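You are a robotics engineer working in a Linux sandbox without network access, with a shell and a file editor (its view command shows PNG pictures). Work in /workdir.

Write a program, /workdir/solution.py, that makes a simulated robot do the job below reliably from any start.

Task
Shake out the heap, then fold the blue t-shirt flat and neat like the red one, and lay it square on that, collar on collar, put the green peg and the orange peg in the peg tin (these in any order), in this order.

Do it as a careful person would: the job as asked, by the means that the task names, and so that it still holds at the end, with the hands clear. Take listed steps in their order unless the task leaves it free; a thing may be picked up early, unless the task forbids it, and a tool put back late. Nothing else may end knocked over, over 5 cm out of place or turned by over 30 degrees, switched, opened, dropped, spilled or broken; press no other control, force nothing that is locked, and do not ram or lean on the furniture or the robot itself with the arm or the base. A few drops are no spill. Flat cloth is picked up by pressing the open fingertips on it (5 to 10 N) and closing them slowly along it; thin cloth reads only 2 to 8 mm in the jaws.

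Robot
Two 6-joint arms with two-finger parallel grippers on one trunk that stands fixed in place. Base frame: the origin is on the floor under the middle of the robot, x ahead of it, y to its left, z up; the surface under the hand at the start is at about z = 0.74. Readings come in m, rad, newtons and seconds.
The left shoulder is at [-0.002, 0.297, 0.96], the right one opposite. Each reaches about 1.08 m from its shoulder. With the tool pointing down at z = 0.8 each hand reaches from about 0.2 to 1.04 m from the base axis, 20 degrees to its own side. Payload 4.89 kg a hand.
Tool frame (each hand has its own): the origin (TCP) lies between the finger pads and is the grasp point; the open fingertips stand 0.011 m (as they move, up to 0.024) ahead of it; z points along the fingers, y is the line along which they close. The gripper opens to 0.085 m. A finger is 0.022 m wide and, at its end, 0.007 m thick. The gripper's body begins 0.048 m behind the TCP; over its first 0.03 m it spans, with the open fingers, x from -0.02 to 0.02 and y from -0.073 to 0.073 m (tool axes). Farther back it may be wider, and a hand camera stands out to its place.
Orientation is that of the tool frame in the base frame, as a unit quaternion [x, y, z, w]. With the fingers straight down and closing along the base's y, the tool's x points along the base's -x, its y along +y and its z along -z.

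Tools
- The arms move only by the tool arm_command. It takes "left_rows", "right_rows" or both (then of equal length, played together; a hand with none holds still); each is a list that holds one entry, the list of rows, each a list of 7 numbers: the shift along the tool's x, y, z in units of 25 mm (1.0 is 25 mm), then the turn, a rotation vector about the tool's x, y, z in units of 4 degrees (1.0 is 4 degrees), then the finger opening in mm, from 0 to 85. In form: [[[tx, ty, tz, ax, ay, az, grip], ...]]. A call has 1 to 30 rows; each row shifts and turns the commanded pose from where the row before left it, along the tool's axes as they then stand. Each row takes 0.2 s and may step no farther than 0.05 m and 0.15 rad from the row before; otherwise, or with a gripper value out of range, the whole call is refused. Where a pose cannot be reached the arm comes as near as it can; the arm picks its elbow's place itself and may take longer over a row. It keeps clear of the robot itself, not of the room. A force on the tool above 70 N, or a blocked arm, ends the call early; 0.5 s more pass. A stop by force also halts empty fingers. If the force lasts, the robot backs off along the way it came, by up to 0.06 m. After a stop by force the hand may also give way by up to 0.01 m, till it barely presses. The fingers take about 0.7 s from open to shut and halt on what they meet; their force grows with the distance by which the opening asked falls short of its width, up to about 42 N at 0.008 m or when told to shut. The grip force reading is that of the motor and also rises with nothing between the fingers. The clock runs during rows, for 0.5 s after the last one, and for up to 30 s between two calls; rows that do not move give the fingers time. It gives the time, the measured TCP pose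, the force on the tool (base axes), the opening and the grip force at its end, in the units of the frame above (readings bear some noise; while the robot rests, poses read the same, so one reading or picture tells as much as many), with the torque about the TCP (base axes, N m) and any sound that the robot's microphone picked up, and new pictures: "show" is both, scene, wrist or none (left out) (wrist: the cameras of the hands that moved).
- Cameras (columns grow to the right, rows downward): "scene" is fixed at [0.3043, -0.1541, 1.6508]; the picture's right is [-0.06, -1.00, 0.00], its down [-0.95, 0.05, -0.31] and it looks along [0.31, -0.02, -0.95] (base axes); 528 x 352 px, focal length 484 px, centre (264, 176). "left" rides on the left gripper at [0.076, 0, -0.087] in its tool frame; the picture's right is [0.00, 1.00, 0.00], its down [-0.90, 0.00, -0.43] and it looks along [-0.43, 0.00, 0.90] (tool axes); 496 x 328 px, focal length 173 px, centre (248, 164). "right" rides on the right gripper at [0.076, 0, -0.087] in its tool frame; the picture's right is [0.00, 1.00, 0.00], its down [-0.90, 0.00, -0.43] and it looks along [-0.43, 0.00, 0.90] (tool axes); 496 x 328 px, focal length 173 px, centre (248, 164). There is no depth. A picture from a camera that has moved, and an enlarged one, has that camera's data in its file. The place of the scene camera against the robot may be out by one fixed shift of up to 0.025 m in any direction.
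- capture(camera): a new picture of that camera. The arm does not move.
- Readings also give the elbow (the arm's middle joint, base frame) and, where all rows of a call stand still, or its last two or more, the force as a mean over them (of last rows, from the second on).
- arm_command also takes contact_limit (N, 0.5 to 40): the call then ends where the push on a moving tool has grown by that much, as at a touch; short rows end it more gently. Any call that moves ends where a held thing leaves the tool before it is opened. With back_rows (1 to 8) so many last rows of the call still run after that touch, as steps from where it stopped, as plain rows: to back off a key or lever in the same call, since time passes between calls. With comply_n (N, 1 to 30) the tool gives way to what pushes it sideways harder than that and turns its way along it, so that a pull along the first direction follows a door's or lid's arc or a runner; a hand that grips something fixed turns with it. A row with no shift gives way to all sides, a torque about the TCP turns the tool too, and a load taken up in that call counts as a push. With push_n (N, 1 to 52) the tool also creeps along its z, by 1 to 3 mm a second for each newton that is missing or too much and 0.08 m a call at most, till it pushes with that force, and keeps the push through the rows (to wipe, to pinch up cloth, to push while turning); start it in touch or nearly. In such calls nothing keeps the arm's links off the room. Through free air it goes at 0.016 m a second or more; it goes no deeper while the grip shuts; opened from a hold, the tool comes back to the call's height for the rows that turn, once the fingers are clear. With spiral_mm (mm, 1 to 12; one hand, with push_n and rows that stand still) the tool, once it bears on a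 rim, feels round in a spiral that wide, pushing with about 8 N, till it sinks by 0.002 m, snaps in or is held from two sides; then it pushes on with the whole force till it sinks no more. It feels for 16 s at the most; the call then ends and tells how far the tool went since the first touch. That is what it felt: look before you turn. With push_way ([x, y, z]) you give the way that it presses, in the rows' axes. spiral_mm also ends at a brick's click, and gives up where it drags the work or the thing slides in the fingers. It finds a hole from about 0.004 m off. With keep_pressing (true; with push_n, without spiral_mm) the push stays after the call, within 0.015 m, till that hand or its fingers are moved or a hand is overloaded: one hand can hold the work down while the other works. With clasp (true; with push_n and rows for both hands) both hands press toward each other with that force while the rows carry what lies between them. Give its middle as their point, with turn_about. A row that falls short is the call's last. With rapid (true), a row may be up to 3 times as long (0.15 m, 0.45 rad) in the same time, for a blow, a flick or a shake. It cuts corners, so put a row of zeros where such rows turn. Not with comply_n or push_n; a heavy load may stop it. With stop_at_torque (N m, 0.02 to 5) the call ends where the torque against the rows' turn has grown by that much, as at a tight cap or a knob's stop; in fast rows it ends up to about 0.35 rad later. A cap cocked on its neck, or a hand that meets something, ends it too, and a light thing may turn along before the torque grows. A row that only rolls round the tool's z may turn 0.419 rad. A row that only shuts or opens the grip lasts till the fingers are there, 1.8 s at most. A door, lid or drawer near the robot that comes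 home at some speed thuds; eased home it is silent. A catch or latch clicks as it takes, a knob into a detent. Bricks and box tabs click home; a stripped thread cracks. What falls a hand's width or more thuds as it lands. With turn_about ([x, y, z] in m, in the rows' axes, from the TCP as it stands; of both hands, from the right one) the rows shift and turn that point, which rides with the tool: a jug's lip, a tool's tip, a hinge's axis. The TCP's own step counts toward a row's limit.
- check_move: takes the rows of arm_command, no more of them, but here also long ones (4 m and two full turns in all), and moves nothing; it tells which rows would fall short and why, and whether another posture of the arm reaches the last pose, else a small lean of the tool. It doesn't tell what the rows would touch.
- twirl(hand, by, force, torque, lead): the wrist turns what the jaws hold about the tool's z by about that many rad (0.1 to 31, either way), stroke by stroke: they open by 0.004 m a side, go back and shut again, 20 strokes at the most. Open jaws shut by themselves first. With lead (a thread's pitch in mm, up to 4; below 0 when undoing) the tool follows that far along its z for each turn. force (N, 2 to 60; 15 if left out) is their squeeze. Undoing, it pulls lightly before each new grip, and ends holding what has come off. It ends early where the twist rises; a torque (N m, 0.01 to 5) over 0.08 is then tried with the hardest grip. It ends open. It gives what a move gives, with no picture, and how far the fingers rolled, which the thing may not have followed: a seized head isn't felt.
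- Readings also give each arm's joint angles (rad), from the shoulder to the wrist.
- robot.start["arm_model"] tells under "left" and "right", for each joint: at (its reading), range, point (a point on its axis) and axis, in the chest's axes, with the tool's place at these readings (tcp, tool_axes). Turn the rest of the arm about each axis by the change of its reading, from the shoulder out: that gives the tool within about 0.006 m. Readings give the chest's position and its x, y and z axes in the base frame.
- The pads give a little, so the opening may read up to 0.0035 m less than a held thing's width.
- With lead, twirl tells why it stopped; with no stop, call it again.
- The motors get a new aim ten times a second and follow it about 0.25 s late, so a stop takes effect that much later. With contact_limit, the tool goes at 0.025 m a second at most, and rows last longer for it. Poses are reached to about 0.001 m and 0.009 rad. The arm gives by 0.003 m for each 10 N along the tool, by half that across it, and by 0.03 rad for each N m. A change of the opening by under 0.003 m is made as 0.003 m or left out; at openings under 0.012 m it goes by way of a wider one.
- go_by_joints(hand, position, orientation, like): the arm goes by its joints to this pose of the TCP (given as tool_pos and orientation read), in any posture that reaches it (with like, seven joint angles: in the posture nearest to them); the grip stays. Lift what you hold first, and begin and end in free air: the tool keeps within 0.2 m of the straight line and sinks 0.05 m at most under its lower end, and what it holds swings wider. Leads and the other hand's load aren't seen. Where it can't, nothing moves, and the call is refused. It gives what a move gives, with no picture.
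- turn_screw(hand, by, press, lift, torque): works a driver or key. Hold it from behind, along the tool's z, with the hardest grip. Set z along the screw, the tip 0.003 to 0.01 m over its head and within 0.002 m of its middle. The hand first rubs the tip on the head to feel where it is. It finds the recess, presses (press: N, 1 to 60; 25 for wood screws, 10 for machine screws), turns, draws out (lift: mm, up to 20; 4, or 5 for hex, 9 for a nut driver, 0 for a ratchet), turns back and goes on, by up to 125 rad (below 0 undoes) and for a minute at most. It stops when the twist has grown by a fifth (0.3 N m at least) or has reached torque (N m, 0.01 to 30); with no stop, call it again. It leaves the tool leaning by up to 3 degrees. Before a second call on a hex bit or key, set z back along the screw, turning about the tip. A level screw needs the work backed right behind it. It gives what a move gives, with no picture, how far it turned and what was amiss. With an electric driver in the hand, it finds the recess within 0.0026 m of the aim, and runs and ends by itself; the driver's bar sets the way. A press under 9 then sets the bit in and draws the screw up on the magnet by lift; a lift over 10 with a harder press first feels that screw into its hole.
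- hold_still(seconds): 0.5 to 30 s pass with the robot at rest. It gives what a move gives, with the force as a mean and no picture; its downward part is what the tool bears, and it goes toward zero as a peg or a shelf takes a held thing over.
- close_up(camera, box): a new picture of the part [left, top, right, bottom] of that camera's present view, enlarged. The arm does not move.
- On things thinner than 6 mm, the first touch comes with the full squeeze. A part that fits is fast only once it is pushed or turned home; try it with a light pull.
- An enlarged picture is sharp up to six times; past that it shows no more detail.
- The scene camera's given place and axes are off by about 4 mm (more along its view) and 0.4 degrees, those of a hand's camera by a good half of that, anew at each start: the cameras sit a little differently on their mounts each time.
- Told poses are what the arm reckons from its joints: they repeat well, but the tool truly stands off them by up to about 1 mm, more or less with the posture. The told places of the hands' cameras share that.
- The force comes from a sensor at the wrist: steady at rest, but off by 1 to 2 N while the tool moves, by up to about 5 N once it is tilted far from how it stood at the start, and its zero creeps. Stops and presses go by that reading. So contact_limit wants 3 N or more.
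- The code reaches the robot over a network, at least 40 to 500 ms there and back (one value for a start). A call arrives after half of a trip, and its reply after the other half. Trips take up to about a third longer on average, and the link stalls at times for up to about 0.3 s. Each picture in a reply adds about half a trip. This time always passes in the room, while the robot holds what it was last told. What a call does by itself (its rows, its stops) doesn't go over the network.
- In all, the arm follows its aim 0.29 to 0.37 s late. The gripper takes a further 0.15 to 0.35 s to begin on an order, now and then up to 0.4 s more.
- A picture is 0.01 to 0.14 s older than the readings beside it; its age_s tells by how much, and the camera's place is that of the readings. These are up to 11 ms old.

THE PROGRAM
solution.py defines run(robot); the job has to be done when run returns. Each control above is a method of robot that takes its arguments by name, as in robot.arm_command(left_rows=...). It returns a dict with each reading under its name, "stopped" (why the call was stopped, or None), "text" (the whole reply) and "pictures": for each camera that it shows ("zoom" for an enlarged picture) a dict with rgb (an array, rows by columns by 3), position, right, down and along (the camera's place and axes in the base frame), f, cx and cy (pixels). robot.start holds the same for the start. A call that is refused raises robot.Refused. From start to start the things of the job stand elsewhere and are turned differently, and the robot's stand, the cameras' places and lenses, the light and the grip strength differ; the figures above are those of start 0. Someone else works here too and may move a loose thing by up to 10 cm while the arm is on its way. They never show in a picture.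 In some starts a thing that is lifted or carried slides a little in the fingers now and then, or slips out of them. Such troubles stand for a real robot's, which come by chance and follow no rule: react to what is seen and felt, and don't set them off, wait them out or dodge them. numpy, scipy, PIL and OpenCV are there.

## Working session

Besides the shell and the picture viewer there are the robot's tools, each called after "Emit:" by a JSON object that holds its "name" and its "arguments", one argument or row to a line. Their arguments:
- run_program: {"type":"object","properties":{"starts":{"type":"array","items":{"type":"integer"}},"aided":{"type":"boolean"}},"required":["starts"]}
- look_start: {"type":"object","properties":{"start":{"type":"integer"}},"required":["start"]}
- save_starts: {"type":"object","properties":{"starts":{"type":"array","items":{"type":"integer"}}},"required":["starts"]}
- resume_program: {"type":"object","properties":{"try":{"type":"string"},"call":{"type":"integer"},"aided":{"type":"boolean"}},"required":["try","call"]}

Start 0 reads:
time_s: 0.0
left_tool_pos: [0.5601, 0.0197, 1.0547]
left_orientation: [0.0, 1.0, 0.0, 0.0]
left_ft_force: [0.0, 0.0, 0.0]
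left_moment: [0.0, 0.0, 0.0]
left_opening: 0.0853
left_gripper_force: 0.0
left_joint angles: [0.464, 0.335, 0.0, 1.401, 1.735, 1.571, 0.464]
left_elbow: [0.182, 0.3511, 1.3611]
right_tool_pos: [0.5441, -0.4283, 1.0703]
right_orientation: [-0.001, 1.0, 0.0, -0.001]
right_ft_force: [0.0, 0.0, 0.0]
right_moment: [0.0, 0.0, 0.0]
right_opening: 0.0853
right_gripper_force: 0.0
right_joint angles: [-0.297, -0.047, 0.0, 1.801, 1.754, 1.571, -0.3]
right_elbow: [0.0431, -0.4071, 1.3849]
chest position: [0.0, 0.0, 0.96]
chest axes: [[1.0, 0.0, 0.0], [0.0, 1.0, 0.0], [0.0, 0.0, 1.0]]
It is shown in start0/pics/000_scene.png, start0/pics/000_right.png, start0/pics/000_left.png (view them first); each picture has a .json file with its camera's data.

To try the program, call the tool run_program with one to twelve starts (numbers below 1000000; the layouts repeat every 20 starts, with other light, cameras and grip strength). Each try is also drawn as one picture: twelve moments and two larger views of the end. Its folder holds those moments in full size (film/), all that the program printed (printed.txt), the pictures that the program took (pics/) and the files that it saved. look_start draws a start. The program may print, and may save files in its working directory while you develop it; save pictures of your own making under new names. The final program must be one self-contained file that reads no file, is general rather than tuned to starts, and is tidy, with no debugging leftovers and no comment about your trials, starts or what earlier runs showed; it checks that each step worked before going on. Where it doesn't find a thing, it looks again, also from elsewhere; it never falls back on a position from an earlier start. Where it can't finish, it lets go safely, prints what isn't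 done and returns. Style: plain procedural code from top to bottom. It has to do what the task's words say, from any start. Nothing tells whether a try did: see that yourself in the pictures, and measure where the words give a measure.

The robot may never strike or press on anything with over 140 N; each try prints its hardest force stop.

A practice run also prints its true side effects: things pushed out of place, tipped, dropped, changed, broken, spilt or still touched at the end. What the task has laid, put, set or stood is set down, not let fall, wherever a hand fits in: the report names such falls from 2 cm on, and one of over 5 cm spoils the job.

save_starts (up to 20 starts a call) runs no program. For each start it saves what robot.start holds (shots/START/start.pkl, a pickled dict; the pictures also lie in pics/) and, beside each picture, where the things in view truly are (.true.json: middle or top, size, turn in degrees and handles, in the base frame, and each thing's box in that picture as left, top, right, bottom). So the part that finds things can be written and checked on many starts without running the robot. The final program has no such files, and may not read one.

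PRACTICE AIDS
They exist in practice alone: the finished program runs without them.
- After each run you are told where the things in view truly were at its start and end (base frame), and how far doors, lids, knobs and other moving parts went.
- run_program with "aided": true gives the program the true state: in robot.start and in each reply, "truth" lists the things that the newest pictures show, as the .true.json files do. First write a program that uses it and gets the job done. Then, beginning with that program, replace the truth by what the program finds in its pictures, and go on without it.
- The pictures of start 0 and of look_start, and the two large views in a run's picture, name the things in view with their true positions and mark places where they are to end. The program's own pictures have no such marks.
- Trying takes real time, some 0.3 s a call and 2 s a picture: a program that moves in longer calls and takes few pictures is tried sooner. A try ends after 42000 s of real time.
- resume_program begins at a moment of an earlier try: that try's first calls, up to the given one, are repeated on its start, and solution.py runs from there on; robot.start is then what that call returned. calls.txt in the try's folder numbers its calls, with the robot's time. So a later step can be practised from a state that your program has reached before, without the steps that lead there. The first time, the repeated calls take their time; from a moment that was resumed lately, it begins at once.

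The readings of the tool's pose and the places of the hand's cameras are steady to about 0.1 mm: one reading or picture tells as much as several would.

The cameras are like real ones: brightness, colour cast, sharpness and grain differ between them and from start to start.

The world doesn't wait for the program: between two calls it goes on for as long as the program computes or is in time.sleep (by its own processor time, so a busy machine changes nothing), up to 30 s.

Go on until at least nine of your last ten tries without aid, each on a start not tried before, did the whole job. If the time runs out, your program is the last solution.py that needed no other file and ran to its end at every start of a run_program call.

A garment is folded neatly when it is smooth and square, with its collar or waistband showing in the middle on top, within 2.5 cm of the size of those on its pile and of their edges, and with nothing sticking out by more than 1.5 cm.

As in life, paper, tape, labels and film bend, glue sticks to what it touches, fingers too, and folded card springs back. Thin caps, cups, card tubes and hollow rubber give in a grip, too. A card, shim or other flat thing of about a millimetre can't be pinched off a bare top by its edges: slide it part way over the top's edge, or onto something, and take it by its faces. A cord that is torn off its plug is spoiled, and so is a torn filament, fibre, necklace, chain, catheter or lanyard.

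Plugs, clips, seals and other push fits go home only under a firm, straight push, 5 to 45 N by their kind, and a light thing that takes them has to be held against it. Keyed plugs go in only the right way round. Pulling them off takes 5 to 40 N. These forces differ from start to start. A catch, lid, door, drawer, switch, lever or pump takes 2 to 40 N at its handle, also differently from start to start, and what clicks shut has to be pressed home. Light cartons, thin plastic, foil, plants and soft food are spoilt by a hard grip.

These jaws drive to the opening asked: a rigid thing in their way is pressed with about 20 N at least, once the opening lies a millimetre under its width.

```bash
cd /workdir; ls -laR . | head -50; for f in start0/pics/*.json; do echo $f; cat $f; echo; done; nproc; free -g; python3 -V; pip list 2>/dev/null
```

```text
.:
total 16
drwxr-xr-x  4 agent agent 4096 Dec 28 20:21 .
drwxr-xr-x 22 root  root  4096 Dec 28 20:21 ..
drwxr-xr-x  2 agent agent 4096 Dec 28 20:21 pics
drwxr-xr-x  3 agent agent 4096 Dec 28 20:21 start0

./pics:
total 8
drwxr-xr-x 2 agent agent 4096 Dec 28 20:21 .
drwxr-xr-x 4 agent agent 4096 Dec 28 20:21 ..

./start0:
total 12
drwxr-xr-x 3 agent agent 4096 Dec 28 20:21 .
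drwxr-xr-x 4 agent agent 4096 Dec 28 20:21 ..
drwxr-xr-x 2 agent agent 4096 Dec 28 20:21 pics

./start0/pics:
total 776
drwxr-xr-x 2 agent agent   4096 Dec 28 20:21 .
drwxr-xr-x 3 agent agent   4096 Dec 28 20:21 ..
-rw-r--r-- 1 agent agent    194 Jan  1  1970 000_left.json
-rw-r--r-- 1 agent agent 241135 Jan  1  1970 000_left.png
-rw-r--r-- 1 agent agent    197 Jan  1  1970 000_right.json
-rw-r--r-- 1 agent agent 250185 Jan  1  1970 000_right.png
-rw-r--r-- 1 agent agent    198 Jan  1  1970 000_scene.json
-rw-r--r-- 1 agent agent 276102 Jan  1  1970 000_scene.png
start0/pics/000_left.json
{"position": [0.4844, 0.019, 1.1426], "right": [0.0005, 1.0, -0.0001], "down": [0.903, -0.0004, 0.4296], "along": [0.4296, -0.0003, -0.903], "f": 173.1, "cx": 248.0, "cy": 164.0, "age_s": 0.026}
start0/pics/000_right.json
{"position": [0.4672, -0.4276, 1.1571], "right": [-0.0019, 1.0, -0.0002], "down": [0.9035, 0.0018, 0.4286], "along": [0.4286, 0.0006, -0.9035], "f": 173.1, "cx": 248.0, "cy": 164.0, "age_s": 0.029}
start0/pics/000_scene.json
{"position": [0.3043, -0.1541, 1.6508], "right": [-0.057, -0.9984, 0.0], "down": [-0.9485, 0.0541, -0.312], "along": [0.3115, -0.0178, -0.9501], "f": 483.6, "cx": 264.0, "cy": 176.0, "age_s": 0.018}
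2
               total        used        free      shared  buff/cache   available
Mem:               3           0           3           0           0           3
Swap:              0           0           0
Python 3.13.15
```

View /workdir/start0/pics/000_scene.png

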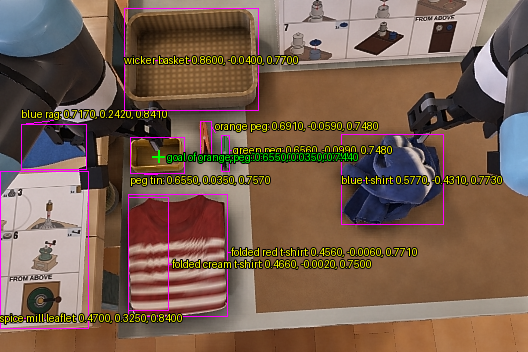

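View /workdir/start0/pics/000_left.png

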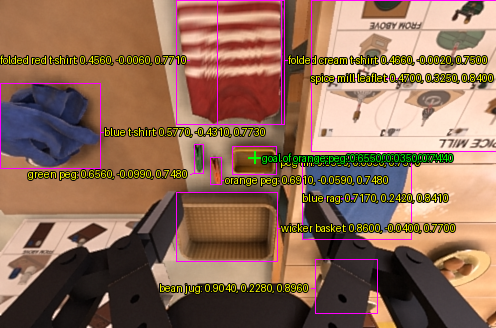

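View /workdir/start0/pics/000_right.png

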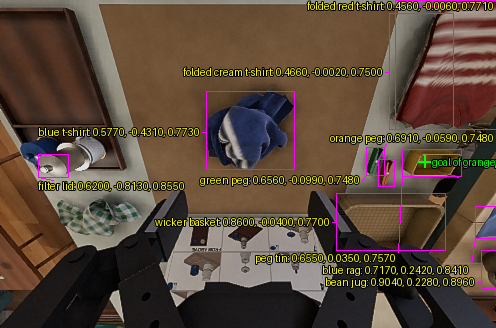

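Emit:
{"name": "save_starts", "arguments": {
  "starts": [0,1,2,3,4,5,6,7,8,9,10,11,12,13,14,15,16,17,18,19]
}}

```text
shots/0: start.pkl, pics/000_scene.true.json, pics/000_right.true.json, pics/000_left.true.json
shots/1: start.pkl, pics/000_scene.true.json, pics/000_right.true.json, pics/000_left.true.json
shots/2: start.pkl, pics/000_scene.true.json, pics/000_right.true.json, pics/000_left.true.json
shots/3: start.pkl, pics/000_scene.true.json, pics/000_right.true.json, pics/000_left.true.json
shots/4: start.pkl, pics/000_scene.true.json, pics/000_right.true.json, pics/000_left.true.json
shots/5: start.pkl, pics/000_scene.true.json, pics/000_right.true.json, pics/000_left.true.json
shots/6: start.pkl, pics/000_scene.true.json, pics/000_right.true.json, pics/000_left.true.json
shots/7: start.pkl, pics/000_scene.true.json, pics/000_right.true.json, pics/000_left.true.json
shots/8: start.pkl, pics/000_scene.true.json, pics/000_right.true.json, pics/000_left.true.json
shots/9: start.pkl, pics/000_scene.true.json, pics/000_right.true.json, pics/000_left.true.json
shots/10: start.pkl, pics/000_scene.true.json, pics/000_right.true.json, pics/000_left.true.json
shots/11: start.pkl, pics/000_scene.true.json, pics/000_right.true.json, pics/000_left.true.json
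shots/12: start.pkl, pics/000_scene.true.json, pics/000_right.true.json, pics/000_left.true.json
shots/13: start.pkl, pics/000_scene.true.json, pics/000_right.true.json, pics/000_left.true.json
shots/14: start.pkl, pics/000_scene.true.json, pics/000_right.true.json, pics/000_left.true.json
shots/15: start.pkl, pics/000_scene.true.json, pics/000_right.true.json, pics/000_left.true.json
shots/16: start.pkl, pics/000_scene.true.json, pics/000_right.true.json, pics/000_left.true.json
shots/17: start.pkl, pics/000_scene.true.json, pics/000_right.true.json, pics/000_left.true.json
shots/18: start.pkl, pics/000_scene.true.json, pics/000_right.true.json, pics/000_left.true.json
shots/19: start.pkl, pics/000_scene.true.json, pics/000_right.true.json, pics/000_left.true.json
```

```bash
cd /workdir; ls -R shots/0; cat shots/0/pics/000_scene.true.json; echo; python3 -c "
import pickle,numpy as np
s=pickle.load(open('shots/0/start.pkl','rb'))
for k,v in s.items():
    if k=='pictures':
        for c,p in v.items(): print(c,{a:(b.shape if hasattr(b,'shape') else b) for a,b in p.items()})
    else: print(k,':',v)
"; python3 -c "
import numpy,scipy,PIL,cv2;print(numpy.__version__,scipy.__version__,PIL.__version__,cv2.__version__)
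import pkgutil;print([m.name for m in pkgutil.iter_modules() if 'site-packages' in str(m.module_finder) or 'dist-packages' in str(m.module_finder)])"; which gcc g++ cc clang
```

```text
shots/0:
pics
start.pkl

shots/0/pics:
000_left.json
000_left.png
000_left.true.json
000_right.json
000_right.png
000_right.true.json
000_scene.json
000_scene.png
000_scene.true.json
{"time_s": 0.0, "things": [{"name": "blue t-shirt", "centre": [0.577, -0.431, 0.773], "corners": [[0.494, -0.347, 0.75], [0.561, -0.527, 0.748], [0.666, -0.485, 0.755], [0.599, -0.33, 0.742]], "top_z": 0.85, "own_corners": [[0.649, -0.424, 0.741], [0.59, -0.436, 0.741], [0.524, -0.335, 0.741], [0.621, -0.512, 0.741]], "lies_open": 0.19, "neck": [0.504, -0.427, 0.742], "box": [341, 134, 443, 224]}, {"name": "green peg", "centre": [0.656, -0.099, 0.748], "size": [0.072, 0.016, 0.016], "yaw": -2.0, "tilt": 0, "foot_top_z": [0.74, 0.756], "box": [221, 135, 229, 171]}, {"name": "peg tin", "top": [0.655, 0.035, 0.744], "size": [0.094, 0.054], "yaw": -90.0}, {"name": "orange peg", "centre": [0.691, -0.059, 0.748], "size": [0.072, 0.016, 0.016], "yaw": 5.0, "tilt": 0, "foot_top_z": [0.74, 0.756], "box": [200, 121, 211, 156]}, {"name": "folded red t-shirt", "centre": [0.456, -0.006, 0.771], "size": [0.189, 0.229, 0.021], "yaw": -89.0, "tilt": 0, "foot_top_z": [0.761, 0.782], "box": [128, 194, 227, 316]}, {"name": "peg tin", "centre": [0.655, 0.035, 0.757], "size": [0.1, 0.06, 0.035], "yaw": -90.0, "tilt": 0, "foot_top_z": [0.74, 0.775], "box": [130, 137, 184, 173]}, {"name": "folded cream t-shirt", "centre": [0.466, -0.002, 0.75], "size": [0.189, 0.229, 0.021], "yaw": -91.0, "tilt": 0, "foot_top_z": [0.738, 0.762], "box": [128, 197, 168, 310]}, {"name": "blue rag", "centre": [0.717, 0.242, 0.841], "corners": [[0.611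, 0.328, 0.841], [0.633, 0.132, 0.841], [0.83, 0.153, 0.841], [0.808, 0.349, 0.841]], "top_z": 0.843, "own_corners": [[0.83, 0.153, 0.841], [0.808, 0.349, 0.841], [0.611, 0.328, 0.841], [0.633, 0.132, 0.841]], "lies_open": 1.0, "box": [21, 124, 86, 169]}, {"name": "spice mill leaflet", "centre": [0.47, 0.325, 0.84], "size": [0.37, 0.264, 0.001], "yaw": -90.0, "tilt": 0, "foot_top_z": [0.84, 0.841], "box": [0, 171, 88, 328]}, {"name": "wicker basket", "centre": [0.86, -0.04, 0.77], "size": [0.26, 0.2, 0.06], "yaw": -90.0, "tilt": 0, "foot_top_z": [0.74, 0.8], "box": [124, 8, 258, 110]}, {"name": "bean jug", "centre": [0.904, 0.228, 0.896], "size": [0.109, 0.08, 0.111], "yaw": -70.0, "tilt": 0, "foot_top_z": [0.84, 0.951]}, {"name": "filter lid", "centre": [0.62, -0.813, 0.855], "size": [0.05, 0.05, 0.025], "yaw": -90.0, "tilt": 0, "foot_top_z": [0.843, 0.868]}]}
stopped : None
text : time_s: 0.0
left_tool_pos: [0.5601, 0.0197, 1.0547]
left_orientation: [0.0, 1.0, 0.0, 0.0]
left_ft_force: [0.0, 0.0, 0.0]
left_moment: [0.0, 0.0, 0.0]
left_opening: 0.0853
left_gripper_force: 0.0
left_joint angles: [0.464, 0.335, 0.0, 1.401, 1.735, 1.571, 0.464]
left_elbow: [0.182, 0.3511, 1.3611]
right_tool_pos: [0.5441, -0.4283, 1.0703]
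right_orientation: [-0.001, 1.0, 0.0, -0.001]
right_ft_force: [0.0, 0.0, 0.0]
right_moment: [0.0, 0.0, 0.0]
right_opening: 0.0853
right_gripper_force: 0.0
right_joint angles: [-0.297, -0.047, 0.0, 1.801, 1.754, 1.571, -0.3]
right_elbow: [0.0431, -0.4071, 1.3849]
chest position: [0.0, 0.0, 0.96]
chest axes: [[1.0, 0.0, 0.0], [0.0, 1.0, 0.0], [0.0, 0.0, 1.0]]
time_s : 0.0
left_tool_pos : [0.5601, 0.0197, 1.0547]
left_orientation : [0.0, 1.0, 0.0, 0.0]
left_ft_force : [0.0, 0.0, 0.0]
left_moment : [0.0, 0.0, 0.0]
left_opening : 0.0853
left_gripper_force : 0.0
left_joint angles : [0.464, 0.335, 0.0, 1.401, 1.735, 1.571, 0.464]
left_elbow : [0.182, 0.3511, 1.3611]
right_tool_pos : [0.5441, -0.4283, 1.0703]
right_orientation : [-0.001, 1.0, 0.0, -0.001]
right_ft_force : [0.0, 0.0, 0.0]
right_moment : [0.0, 0.0, 0.0]
right_opening : 0.0853
right_gripper_force : 0.0
right_joint angles : [-0.297, -0.047, 0.0, 1.801, 1.754, 1.571, -0.3]
right_elbow : [0.0431, -0.4071, 1.3849]
chest position : [0.0, 0.0, 0.96]
chest axes : [[1.0, 0.0, 0.0], [0.0, 1.0, 0.0], [0.0, 0.0, 1.0]]
scene {'position': (3,), 'right': (3,), 'down': (3,), 'along': (3,), 'f': 483.6, 'cx': 264.0, 'cy': 176.0, 'age_s': 0.018, 'rgb': (352, 528, 3)}
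right {'position': (3,), 'right': (3,), 'down': (3,), 'along': (3,), 'f': 173.1, 'cx': 248.0, 'cy': 164.0, 'age_s': 0.029, 'rgb': (328, 496, 3)}
left {'position': (3,), 'right': (3,), 'down': (3,), 'along': (3,), 'f': 173.1, 'cx': 248.0, 'cy': 164.0, 'age_s': 0.026, 'rgb': (328, 496, 3)}
arm_model : {'left': {'at': [0.46408, 0.3351, 0.0, 1.40063, 1.73556, 1.57062, 0.46408], 'range': [[-2.96706, 2.96706], [-1.65806, 1.95477], [0.0, 0.0], [0.03491, 2.86234], [-1.15192, 4.76475], [-2.96706, 2.96706], [-3.05433, 3.05433]], 'point': [[0.06, 0.42, 0.0], [-0.0018, 0.2966, 0.0], [-0.0018, 0.2966, 0.0], [0.1819, 0.3512, 0.4014], [0.5276, 0.1781, 0.337], [0.4708, 0.0645, 0.337], [0.5602, 0.0198, 0.2369]], 'axis': [[0.0, 0.0, -1.0], [0.4476, 0.8942, 0.0], [0.0, 0.0, 0.0], [0.4476, 0.8942, 0.0], [-0.4476, -0.8942, 0.0], [0.8942, -0.4476, -0.0003], [0.0003, 0.0, 1.0]], 'slides': [False, False, False, False, False, False, False], 'tcp': [0.5601, 0.0198, 0.0949], 'tool_axes': [[-1.0, 0.0, 0.0003], [0.0, 1.0, 0.0], [-0.0003, 0.0, -1.0]]}, 'right': {'at': [-0.2974, -0.04677, 0.0, 1.8017, 1.75336, 1.57132, -0.30002], 'range': [[-2.96706, 2.96706], [-1.65806, 1.95477], [0.0, 0.0], [0.03491, 2.86234], [-1.15192, 4.76475], [-2.96706, 2.96706], [-3.05433, 3.05433]], 'point': [[0.06, -0.42, 0.0], [0.1004, -0.2881, 0.0], [0.1004, -0.2881, 0.0], [0.0431, -0.4075, 0.4245], [0.4115, -0.5204, 0.3528], [0.4488, -0.399, 0.3528], [0.5442, -0.4283, 0.2526]], 'axis': [[0.0, 0.0, 1.0], [0.293, 0.9561, 0.0], [0.0, 0.0, 0.0], [0.293, 0.9561, 0.0], [-0.293, -0.9561, 0.0], [-0.9561, 0.293, 0.0016], [-0.0017, 0.0, -1.0]], 'slides': [False, False, False, False, False, False, False], 'tcp': [0.544, -0.4283, 0.1106], 'tool_axes': [[-1.0, -0.0026, 0.0017], [-0.0026, 1.0, 0.0], [-0.0017, 0.0, -1.0]]}}
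2.3.5 1.16.1 12.3.0 4.12.0
['OpenGL', 'PIL', 'absl', 'etils', 'fsspec', 'glfw', 'importlib_resources', 'mujoco', 'numpy', 'scipy', 'typing_extensions', 'zipp']which: no gcc in (/usr/local/sbin:/usr/local/bin:/usr/sbin:/usr/bin:/sbin:/bin)
which: no g++ in (/usr/local/sbin:/usr/local/bin:/usr/sbin:/usr/bin:/sbin:/bin)
which: no cc in (/usr/local/sbin:/usr/local/bin:/usr/sbin:/usr/bin:/sbin:/bin)
which: no clang in (/usr/local/sbin:/usr/local/bin:/usr/sbin:/usr/bin:/sbin:/bin)
```

```bash
cd /workdir; mkdir -p v; cat > mont.py <<'E'
import pickle,numpy as np,cv2,sys
def mont(ims,cols):
    h=max(i.shape[0] for i in ims);w=max(i.shape[1] for i in ims)
    rows=(len(ims)+cols-1)//cols
    o=np.zeros((rows*h,cols*w,3),np.uint8)
    for k,i in enumerate(ims):
        if i.ndim==2:i=np.dstack([i]*3)
        o[k//cols*h:k//cols*h+i.shape[0],k%cols*w:k%cols*w+i.shape[1]]=i
    return o
def save(n,im): cv2.imwrite(n,np.ascontiguousarray(im[...,::-1]) if im.ndim==3 else im)
if __name__=='__main__':
  for part in range(2):
    ims=[]
    for k in range(part*12,min(20,part*12+12)):
        s=pickle.load(open(f'shots/{k}/start.pkl','rb'))
        im=np.array(s['pictures']['scene']['rgb']).copy()
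        cv2.putText(im,str(k),(5,20),0,0.7,(255,255,0),2)
        ims.append(im)
    save(f'v/all{part}.png',mont(ims,3))
E
python3 mont.py
```

```text
(no output)
```

View /workdir/v/all0.png

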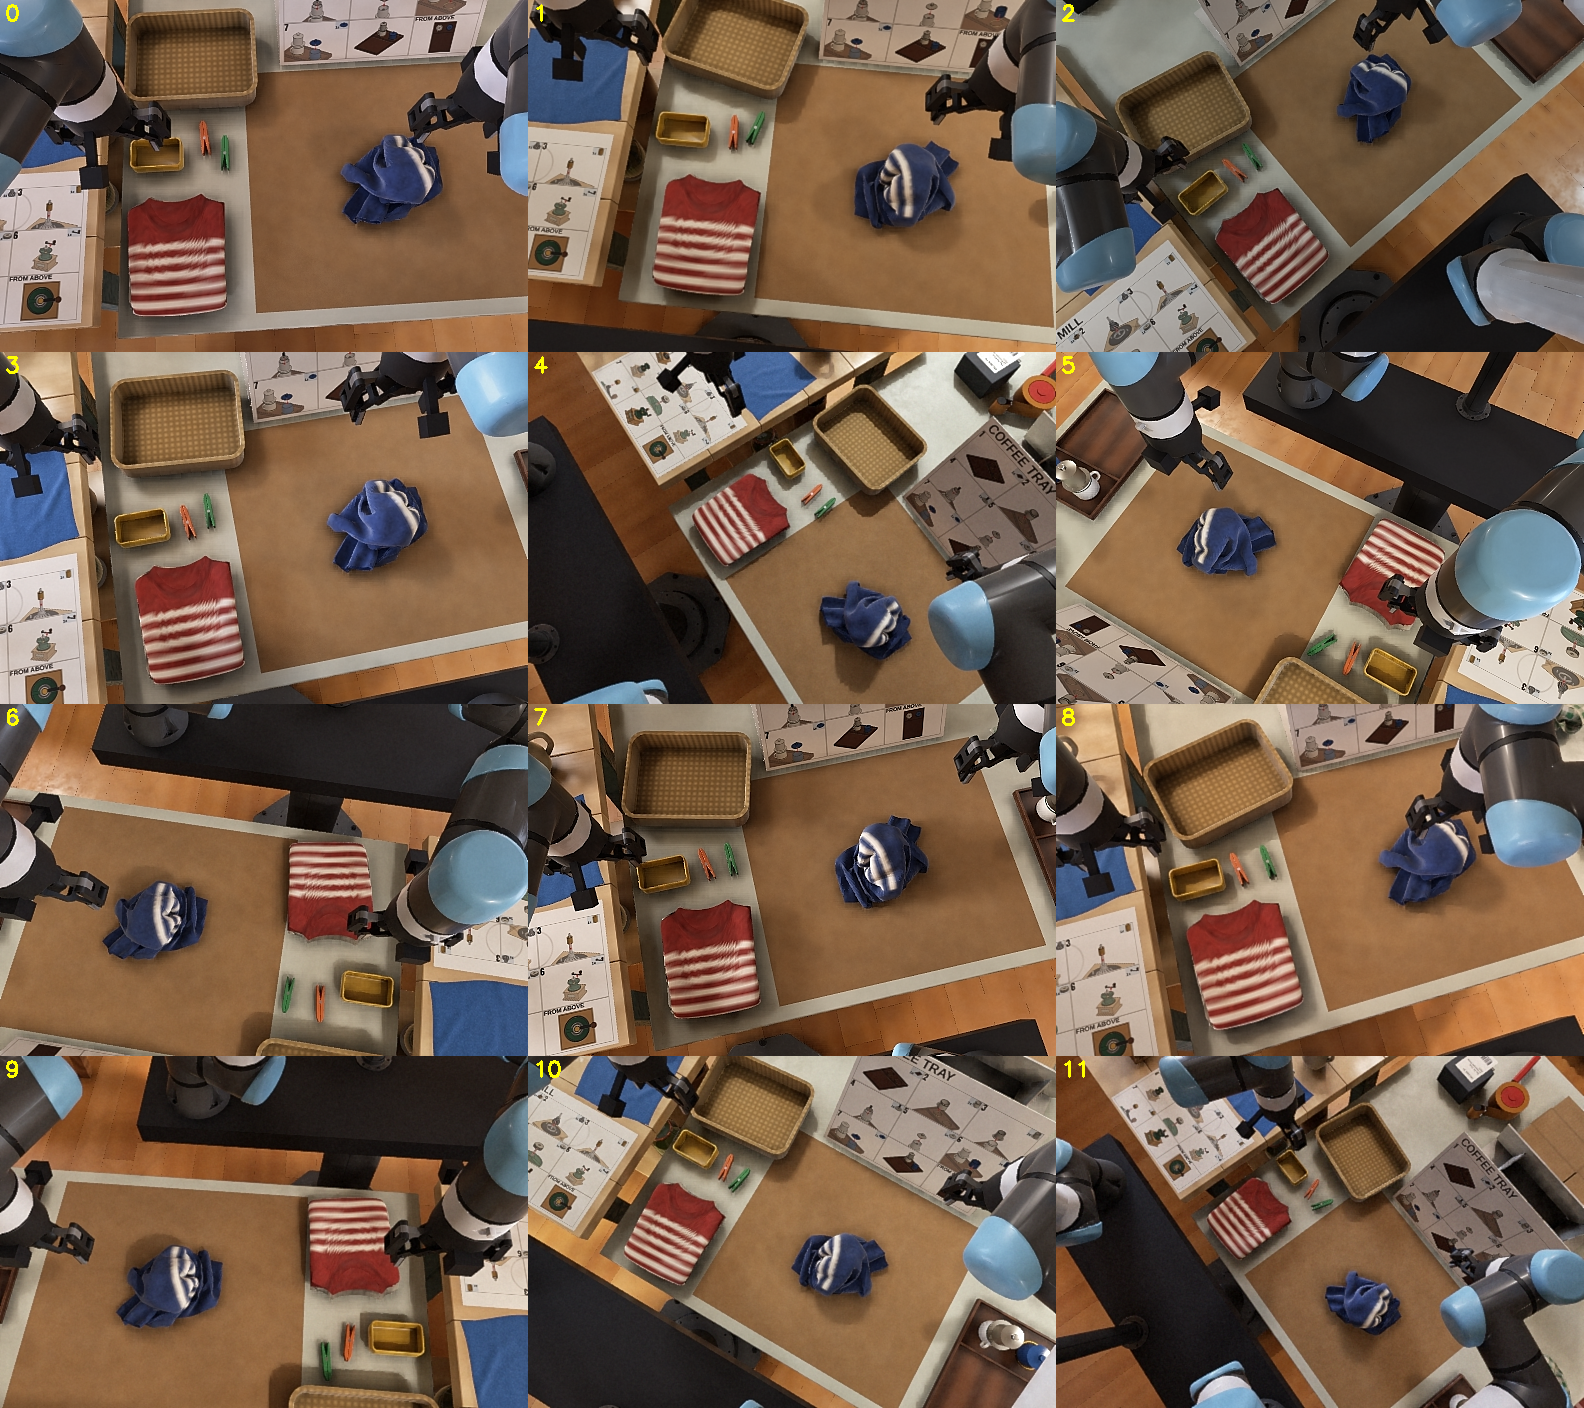

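View /workdir/v/all1.png

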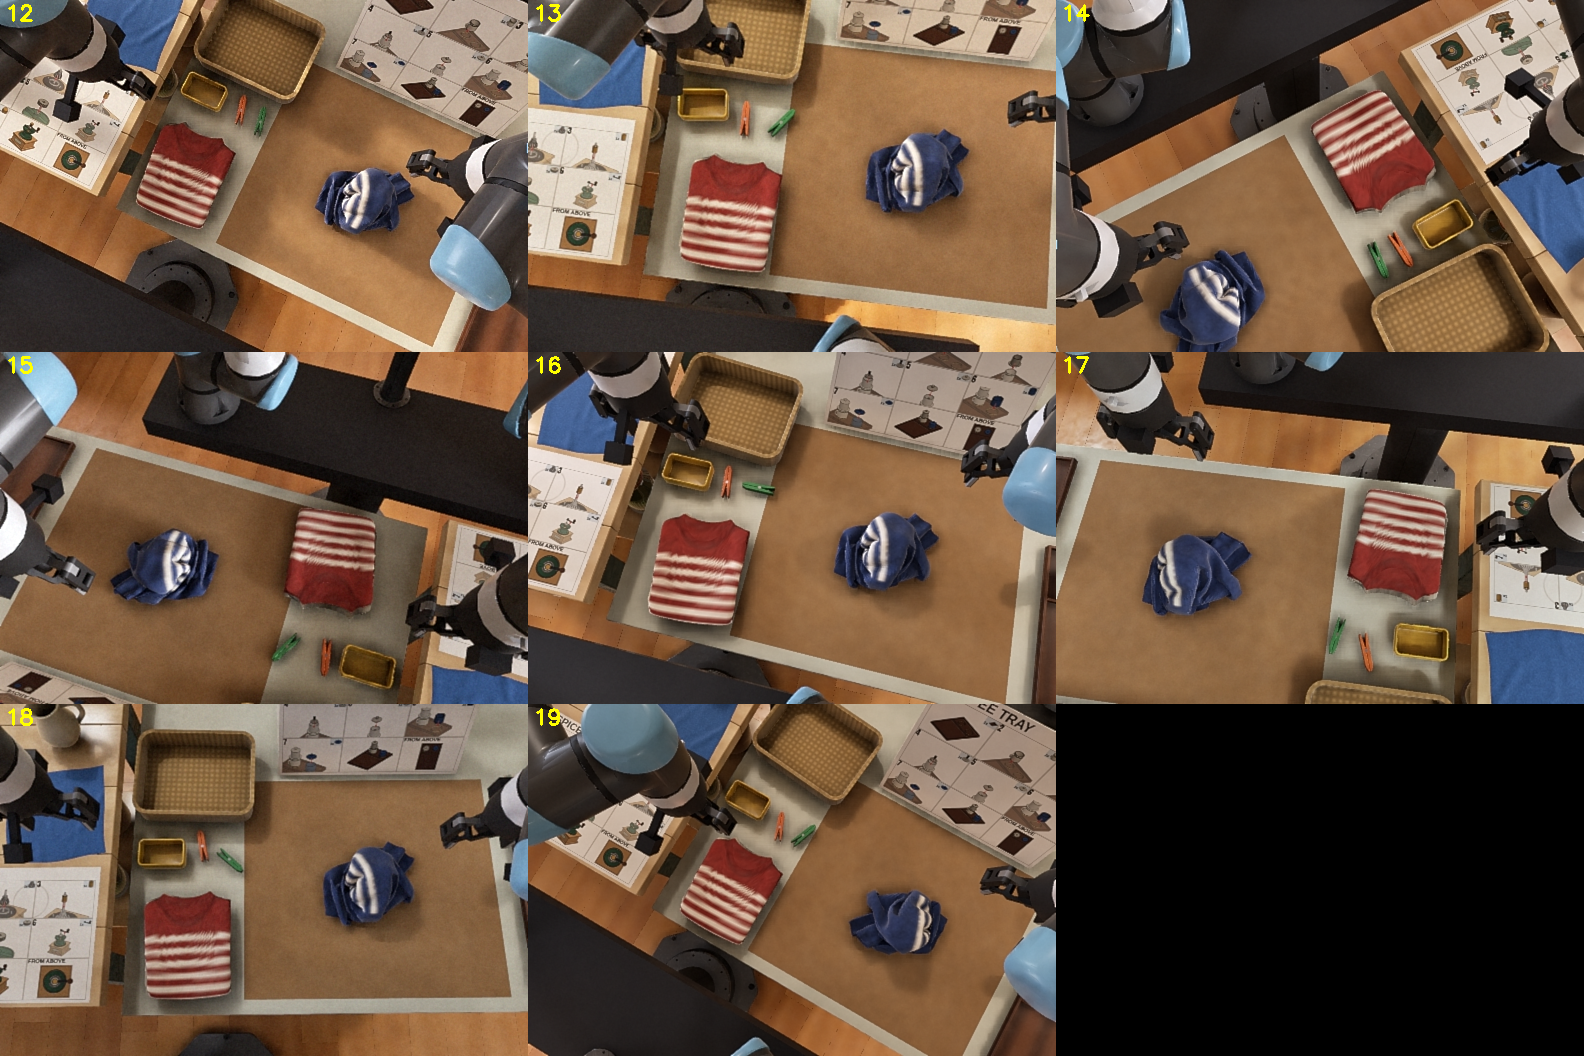

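```bash
cd /workdir; python3 - <<'E'
import json,pickle,numpy as np
np.set_printoptions(precision=3,suppress=True,linewidth=200)
for k in range(20):
    t=json.load(open(f'shots/{k}/pics/000_scene.true.json'))['things']
    s=pickle.load(open(f'shots/{k}/start.pkl','rb'))
    print('---',k,'cam',s['pictures']['scene']['position'],s['pictures']['scene']['f'],s['pictures']['right']['f'],s['left_tool_pos'],s['right_tool_pos'])
    for o in t:
        if o['name']=='blue t-shirt':
            c=np.array(o['centre'])
            print('  blue',c,o['top_z'],o['lies_open'],'own',(np.array(o['own_corners'])-c)[:,:2].ravel(),'neck',(np.array(o['neck'])-c)[:2],o['neck'][2])
    print('  ','; '.join(f"{o['name'].replace('folded ','').replace('t-shirt','')} {o['centre'][:2]} {o['yaw']:.0f}" for o in t if 'centre' in o and o['name'] in('folded red t-shirt','folded cream t-shirt','green peg','orange peg','peg tin','wicker basket')))
E
```

```text
--- 0 cam [ 0.304 -0.154  1.651] 483.6 173.1 [0.5601, 0.0197, 1.0547] [0.5441, -0.4283, 1.0703]
  blue [ 0.577 -0.431  0.773] 0.85 0.19 own [ 0.072  0.007  0.013 -0.005 -0.053  0.096  0.044 -0.081] neck [-0.073  0.004] 0.742
   green peg [0.656, -0.099] -2; orange peg [0.691, -0.059] 5; red  [0.456, -0.006] -89; peg tin [0.655, 0.035] -90; cream  [0.466, -0.002] -91; wicker basket [0.86, -0.04] -90
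--- 1 cam [ 0.208 -0.106  1.663] 483.6 173.1 [0.5359, 0.1642, 1.0808] [0.4946, -0.3374, 1.0637]
  blue [ 0.483 -0.319  0.773] 0.85 0.19 own [-0.072 -0.007 -0.013  0.005  0.053 -0.096 -0.044  0.081] neck [ 0.073 -0.004] 0.742
   green peg [0.579, -0.01] -17; orange peg [0.564, 0.035] 3; peg tin [0.555, 0.135] -90; red  [0.35, 0.056] -91; cream  [0.36, 0.058] -94; wicker basket [0.768, 0.052] -105
--- 2 cam [ 0.35  -0.09   1.679] 407.7 173.1 [0.6001, 0.0463, 1.0151] [0.5446, -0.4183, 1.0542]
  blue [ 0.527 -0.431  0.773] 0.85 0.19 own [ 0.072  0.007  0.013 -0.005 -0.053  0.096  0.044 -0.081] neck [-0.073  0.004] 0.742
   green peg [0.605, -0.105] -6; orange peg [0.605, -0.053] 8; peg tin [0.605, 0.035] -90; red  [0.413, -0.013] -90; cream  [0.423, -0.01] -93; wicker basket [0.778, -0.05] -100
--- 3 cam [ 0.233 -0.045  1.668] 483.6 173.1 [0.5833, 0.1905, 1.0339] [0.5361, -0.2789, 1.109]
  blue [ 0.477 -0.331  0.773] 0.85 0.19 own [ 0.072  0.007  0.013 -0.005 -0.053  0.096  0.044 -0.081] neck [-0.073  0.004] 0.742
   green peg [0.57, 0.001] 0; orange peg [0.555, 0.047] 8; peg tin [0.555, 0.135] -90; red  [0.363, 0.067] -89; wicker basket [0.764, 0.033] -95; cream  [0.373, 0.07] -92
--- 4 cam [ 0.411 -0.296  1.691] 376.4 173.1 [0.5448, 0.1332, 1.0849] [0.6854, -0.4219, 1.0745]
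  blue [ 0.577 -0.381  0.773] 0.85 0.19 own [ 0.072  0.007  0.013 -0.005 -0.053  0.096  0.044 -0.081] neck [-0.073  0.004] 0.742
   green peg [0.664, -0.085] 9; orange peg [0.656, -0.034] 11; red  [0.461, 0.009] -89; peg tin [0.655, 0.085] -90; cream  [0.471, 0.013] -91
--- 5 cam [ 0.7   -0.034  1.651] 403.7 173.1 [0.5576, 0.0583, 1.0979] [0.5029, -0.3716, 1.0654]
  blue [ 0.527 -0.381  0.773] 0.85 0.19 own [ 0.072  0.007  0.013 -0.005 -0.052  0.096  0.044 -0.08 ] neck [-0.073  0.004] 0.742
   green peg [0.625, -0.066] -31; orange peg [0.62, 0.003] 2; peg tin [0.605, 0.085] -90; red  [0.406, 0.001] -94; cream  [0.416, 0.001] -96; wicker basket [0.783, 0.005] -92
--- 6 cam [ 0.698 -0.065  1.669] 438.9 173.1 [0.5502, 0.1073, 1.0303] [0.5837, -0.3541, 1.1105]
  blue [ 0.533 -0.319  0.773] 0.85 0.19 own [-0.072 -0.007 -0.013  0.005  0.053 -0.096 -0.044  0.081] neck [ 0.073 -0.004] 0.742
   green peg [0.64, -0.022] -3; orange peg [0.647, 0.046] 6; peg tin [0.605, 0.135] -90; red  [0.409, 0.037] -82; cream  [0.42, 0.047] -84; wicker basket [0.829, 0.066] -90
--- 7 cam [ 0.261 -0.124  1.708] 483.6 173.1 [0.5475, 0.12, 1.0134] [0.5487, -0.4916, 1.0729]
  blue [ 0.533 -0.369  0.773] 0.85 0.19 own [-0.072 -0.007 -0.012  0.006  0.053 -0.095 -0.043  0.081] neck [ 0.073 -0.004] 0.742
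   green peg [0.612, -0.057] 3; orange peg [0.612, -0.004] 11; peg tin [0.605, 0.085] -90; red  [0.412, 0.018] -93; cream  [0.422, 0.017] -96; wicker basket [0.803, -0.005] -103
--- 8 cam [ 0.226 -0.096  1.648] 483.6 173.1 [0.5536, 0.0889, 1.0345] [0.4839, -0.3863, 1.0152]
  blue [ 0.527 -0.431  0.773] 0.85 0.19 own [ 0.072  0.007  0.013 -0.005 -0.052  0.096  0.044 -0.08 ] neck [-0.073  0.004] 0.742
   green peg [0.611, -0.108] 5; orange peg [0.61, -0.048] 10; peg tin [0.605, 0.035] -90; red  [0.42, -0.02] -89; cream  [0.43, -0.015] -91; wicker basket [0.802, -0.055] -76
--- 9 cam [ 0.81  -0.225  1.659] 461.4 173.1 [0.5604, 0.0039, 1.07] [0.5743, -0.5456, 1.0251]
  blue [ 0.533 -0.419  0.773] 0.85 0.19 own [-0.072 -0.007 -0.012  0.006  0.053 -0.095 -0.043  0.081] neck [ 0.073 -0.004] 0.742
   green peg [0.656, -0.098] 6; orange peg [0.617, -0.054] -7; peg tin [0.605, 0.035] -90; red  [0.414, -0.053] -85; cream  [0.426, -0.045] -87; wicker basket [0.813, -0.036] -90
--- 10 cam [ 0.347 -0.21   1.754] 414.9 173.1 [0.5403, 0.1495, 1.1093] [0.6204, -0.398, 1.1116]
  blue [ 0.483 -0.269  0.773] 0.85 0.19 own [-0.072 -0.007 -0.013  0.005  0.053 -0.096 -0.044  0.081] neck [ 0.073 -0.004] 0.742
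   green peg [0.545, 0.051] -10; orange peg [0.555, 0.097] 8; peg tin [0.555, 0.185] -90; red  [0.351, 0.117] -87; wicker basket [0.727, 0.118] -86; cream  [0.361, 0.123] -90
--- 11 cam [ 0.406 -0.21   1.722] 324.4 173.1 [0.548, 0.1175, 1.0428] [0.6752, -0.3983, 1.0047]
  blue [ 0.477 -0.331  0.773] 0.85 0.19 own [ 0.072  0.007  0.013 -0.005 -0.053  0.096  0.044 -0.081] neck [-0.073  0.004] 0.742
   green peg [0.562, -0.013] -17; orange peg [0.566, 0.045] 21; peg tin [0.555, 0.135] -90; red  [0.358, 0.083] -87; cream  [0.369, 0.088] -90; wicker basket [0.756, 0.04] -97
--- 12 cam [ 0.443 -0.168  1.702] 405.2 173.1 [0.5444, 0.1336, 1.0716] [0.6191, -0.4088, 1.0655]
  blue [ 0.583 -0.369  0.773] 0.85 0.19 own [-0.072 -0.007 -0.013  0.005  0.053 -0.096 -0.044  0.081] neck [ 0.073 -0.004] 0.742
   green peg [0.65, -0.067] 11; orange peg [0.655, -0.013] 15; red  [0.457, 0.037] -86; peg tin [0.655, 0.085] -90; cream  [0.469, 0.043] -89; wicker basket [0.812, 0.012] -91
--- 13 cam [ 0.298 -0.185  1.718] 483.6 173.1 [0.5605, -0.0124, 1.0619] [0.5307, -0.5408, 1.0265]
  blue [ 0.483 -0.419  0.773] 0.85 0.19 own [-0.072 -0.007 -0.012  0.006  0.053 -0.095 -0.043  0.081] neck [ 0.073 -0.004] 0.742
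   green peg [0.555, -0.133] -38; orange peg [0.554, -0.055] 2; peg tin [0.57, 0.033] -84; wicker basket [0.74, -0.026] -92; red  [0.355, -0.054] -92; cream  [0.365, -0.053] -95
--- 14 cam [ 0.616 -0.244  1.668] 483.6 173.1 [0.5887, 0.0992, 1.0375] [0.4798, -0.4147, 1.0915]
  blue [ 0.533 -0.419  0.773] 0.85 0.19 own [-0.072 -0.007 -0.012  0.006  0.053 -0.095 -0.043  0.081] neck [ 0.073 -0.004] 0.742
   green peg [0.605, -0.105] -6; orange peg [0.608, -0.057] 2; peg tin [0.605, 0.035] -90; red  [0.414, -0.01] -89; cream  [0.424, -0.006] -92; wicker basket [0.768, -0.043] -93
--- 15 cam [ 0.718 -0.085  1.678] 457.1 173.1 [0.5466, 0.1241, 1.1055] [0.6241, -0.4031, 1.1053]
  blue [ 0.483 -0.369  0.773] 0.85 0.19 own [-0.072 -0.007 -0.013  0.005  0.053 -0.096 -0.044  0.081] neck [ 0.073 -0.004] 0.742
   green peg [0.565, -0.077] -31; orange peg [0.559, 0.004] 9; peg tin [0.555, 0.085] -90; red  [0.359, -0.035] -83; cream  [0.371, -0.025] -85; wicker basket [0.769, 0.003] -78
--- 16 cam [ 0.204 -0.225  1.696] 466.8 173.1 [0.4737, 0.0239, 1.1115] [0.5329, -0.4705, 1.0674]
  blue [ 0.483 -0.369  0.773] 0.85 0.19 own [-0.072 -0.007 -0.012  0.006  0.053 -0.095 -0.043  0.081] neck [ 0.073 -0.004] 0.742
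   green peg [0.56, -0.072] 91; orange peg [0.558, -0.001] 9; red  [0.356, -0.001] -84; peg tin [0.555, 0.085] -90; cream  [0.368, 0.007] -87; wicker basket [0.724, 0.022] -95
--- 17 cam [ 0.752 -0.194  1.661] 460.5 173.1 [0.5583, 0.0465, 1.0962] [0.4585, -0.4601, 1.0708]
  blue [ 0.577 -0.481  0.773] 0.85 0.19 own [ 0.072  0.007  0.013 -0.005 -0.052  0.096  0.044 -0.08 ] neck [-0.073  0.004] 0.742
   green peg [0.663, -0.177] -12; orange peg [0.686, -0.116] 17; red  [0.462, -0.071] -95; peg tin [0.655, -0.015] -90; cream  [0.472, -0.073] -98
--- 18 cam [ 0.333 -0.137  1.7  ] 453.4 173.1 [0.6016, 0.1685, 1.0814] [0.5862, -0.4852, 1.0225]
  blue [ 0.583 -0.369  0.773] 0.85 0.19 own [-0.072 -0.007 -0.012  0.006  0.053 -0.095 -0.043  0.081] neck [ 0.073 -0.004] 0.742
   green peg [0.641, -0.065] -132; orange peg [0.677, -0.001] 11; peg tin [0.655, 0.085] -90; red  [0.455, 0.02] -88; cream  [0.465, 0.025] -90; wicker basket [0.836, 0.014] -92
--- 19 cam [ 0.391 -0.219  1.725] 411.7 173.1 [0.4736, 0.0113, 1.0974] [0.5935, -0.4878, 1.111]
  blue [ 0.527 -0.431  0.773] 0.85 0.19 own [ 0.072  0.007  0.013 -0.005 -0.053  0.096  0.044 -0.081] neck [-0.073  0.004] 0.742
   green peg [0.601, -0.125] -21; orange peg [0.59, -0.063] 21; red  [0.398, -0.041] -89; cream  [0.408, -0.037] -91; peg tin [0.605, 0.035] -90
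```

```bash
cd /workdir; python3 - <<'E'
import json,pickle,numpy as np
seen={}
for k in range(20):
  for c in('scene','left','right'):
    for o in json.load(open(f'shots/{k}/pics/000_{c}.true.json'))['things']:
        if 'centre' in o: seen.setdefault(o['name'],{})[k]=o
for n,d in seen.items():
    C=np.array([o['centre'] for o in d.values()])
    o=list(d.values())[0]
    print(n,len(d),C.min(0),C.max(0),o.get('size'),o.get('foot_top_z'),{tuple(o.get('size',[])) for o in d.values()})
E
python3 -c "import mujoco;print(mujoco.__version__)"
```

```text
blue t-shirt 20 [ 0.477 -0.481  0.773] [ 0.583 -0.269  0.773] None None {()}
green peg 20 [ 0.545 -0.177  0.748] [0.664 0.051 0.748] [0.072, 0.016, 0.016] [0.74, 0.756] {(0.072, 0.016, 0.016)}
orange peg 20 [ 0.554 -0.116  0.748] [0.691 0.097 0.748] [0.072, 0.016, 0.016] [0.74, 0.756] {(0.072, 0.016, 0.016)}
folded red t-shirt 20 [ 0.35  -0.071  0.771] [0.462 0.117 0.771] [0.189, 0.229, 0.021] [0.761, 0.782] {(0.189, 0.229, 0.021)}
peg tin 20 [ 0.555 -0.015  0.757] [0.655 0.185 0.757] [0.1, 0.06, 0.035] [0.74, 0.775] {(0.1, 0.06, 0.035)}
folded cream t-shirt 20 [ 0.36  -0.073  0.75 ] [0.472 0.123 0.75 ] [0.189, 0.229, 0.021] [0.738, 0.762] {(0.189, 0.229, 0.021)}
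blue rag 20 [0.617 0.192 0.841] [0.717 0.392 0.841] None None {()}
spice mill leaflet 17 [0.37  0.275 0.84 ] [0.47  0.425 0.84 ] [0.37, 0.264, 0.001] [0.84, 0.841] {(0.37, 0.264, 0.001)}
wicker basket 17 [ 0.724 -0.055  0.77 ] [0.86  0.118 0.77 ] [0.26, 0.2, 0.06] [0.74, 0.8] {(0.26, 0.2, 0.06)}
bean jug 18 [0.804 0.178 0.896] [0.904 0.378 0.896] [0.109, 0.08, 0.111] [0.84, 0.951] {(0.109, 0.08, 0.111)}
filter lid 13 [ 0.52  -0.813  0.855] [ 0.62  -0.663  0.855] [0.05, 0.05, 0.025] [0.843, 0.868] {(0.05, 0.05, 0.025)}
coffee tray leaflet 15 [ 0.849 -0.435  0.873] [ 0.949 -0.285  0.873] [0.42, 0.193, 0.265] [0.74, 1.005] {(0.42, 0.193, 0.265)}
drip filter 10 [ 0.52  -0.813  0.823] [ 0.62  -0.663  0.823] [0.066, 0.066, 0.052] [0.797, 0.849] {(0.066, 0.066, 0.052)}
enamel cup 7 [ 0.511 -0.809  0.775] [ 0.611 -0.66   0.775] [0.077, 0.058, 0.058] [0.746, 0.804] {(0.077, 0.058, 0.058)}
walnut tray 3 [ 0.415 -0.865  0.749] [ 0.515 -0.815  0.749] [0.224, 0.33, 0.018] [0.74, 0.758] {(0.224, 0.33, 0.018)}
carton leaflet 1 [ 1.056 -0.385  0.873] [ 1.056 -0.385  0.873] [0.42, 0.193, 0.265] [0.74, 1.005] {(0.42, 0.193, 0.265)}
sugar lid 1 [ 0.52  -0.917  0.794] [ 0.52  -0.917  0.794] [0.056, 0.056, 0.025] [0.782, 0.807] {(0.056, 0.056, 0.025)}
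3.10.0
```

```bash
cd /workdir; cat > util.py <<'E'
import numpy as np,cv2,pickle,json
from mont import mont,save
def project(pic,P):
    d=np.asarray(P,float)-pic['position']
    z=d@pic['along']
    return np.stack([pic['cx']+pic['f']*(d@pic['right'])/z,pic['cy']+pic['f']*(d@pic['down'])/z],-1)
def topview(pic,z=0.74,x0=0.1,x1=1.1,y0=-1.0,y1=0.4,res=0.002,grid=True):
    xs=np.arange(x1,x0,-res);ys=np.arange(y1,y0,-res)
    X,Y=np.meshgrid(xs,ys,indexing='ij')
    uv=project(pic,np.stack([X,Y,np.full_like(X,z)],-1)).astype(np.float32)-0.5
    im=cv2.remap(np.ascontiguousarray(pic['rgb']),uv[...,0],uv[...,1],cv2.INTER_CUBIC)
    if grid:
        for x in np.arange(np.ceil(x0*10)/10,x1,0.1):
            r=int(round((x1-x)/res));cv2.line(im,(0,r),(12,r),(255,255,0),1);cv2.putText(im,f'{x:.1f}',(14,r+4),0,0.35,(255,255,0),1)
            for y in np.arange(np.ceil(y0*10)/10,y1,0.1):
                c=int(round((y1-y)/res));cv2.circle(im,(c,r),1,(255,255,0),-1)
        for y in np.arange(np.ceil(y0*10)/10,y1,0.1):
            c=int(round((y1-y)/res));cv2.putText(im,f'{y:.1f}',(c-12,10),0,0.35,(255,255,0),1)
    return im
def loadpic(png):
    p=json.load(open(png[:-4]+'.json'))
    for k in('position','right','down','along'):p[k]=np.array(p[k])
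    p['rgb']=np.ascontiguousarray(cv2.imread(png)[...,::-1])
    return p
E
python3 - <<'E'
from util import *
ims=[]
for k,c in((0,'scene'),(0,'right'),(11,'scene'),(4,'scene')):
    s=pickle.load(open(f'shots/{k}/start.pkl','rb'))
    ims.append(topview(s['pictures'][c]))
save('v/a.png',mont(ims,2))
E
```

```text
(no output)
```

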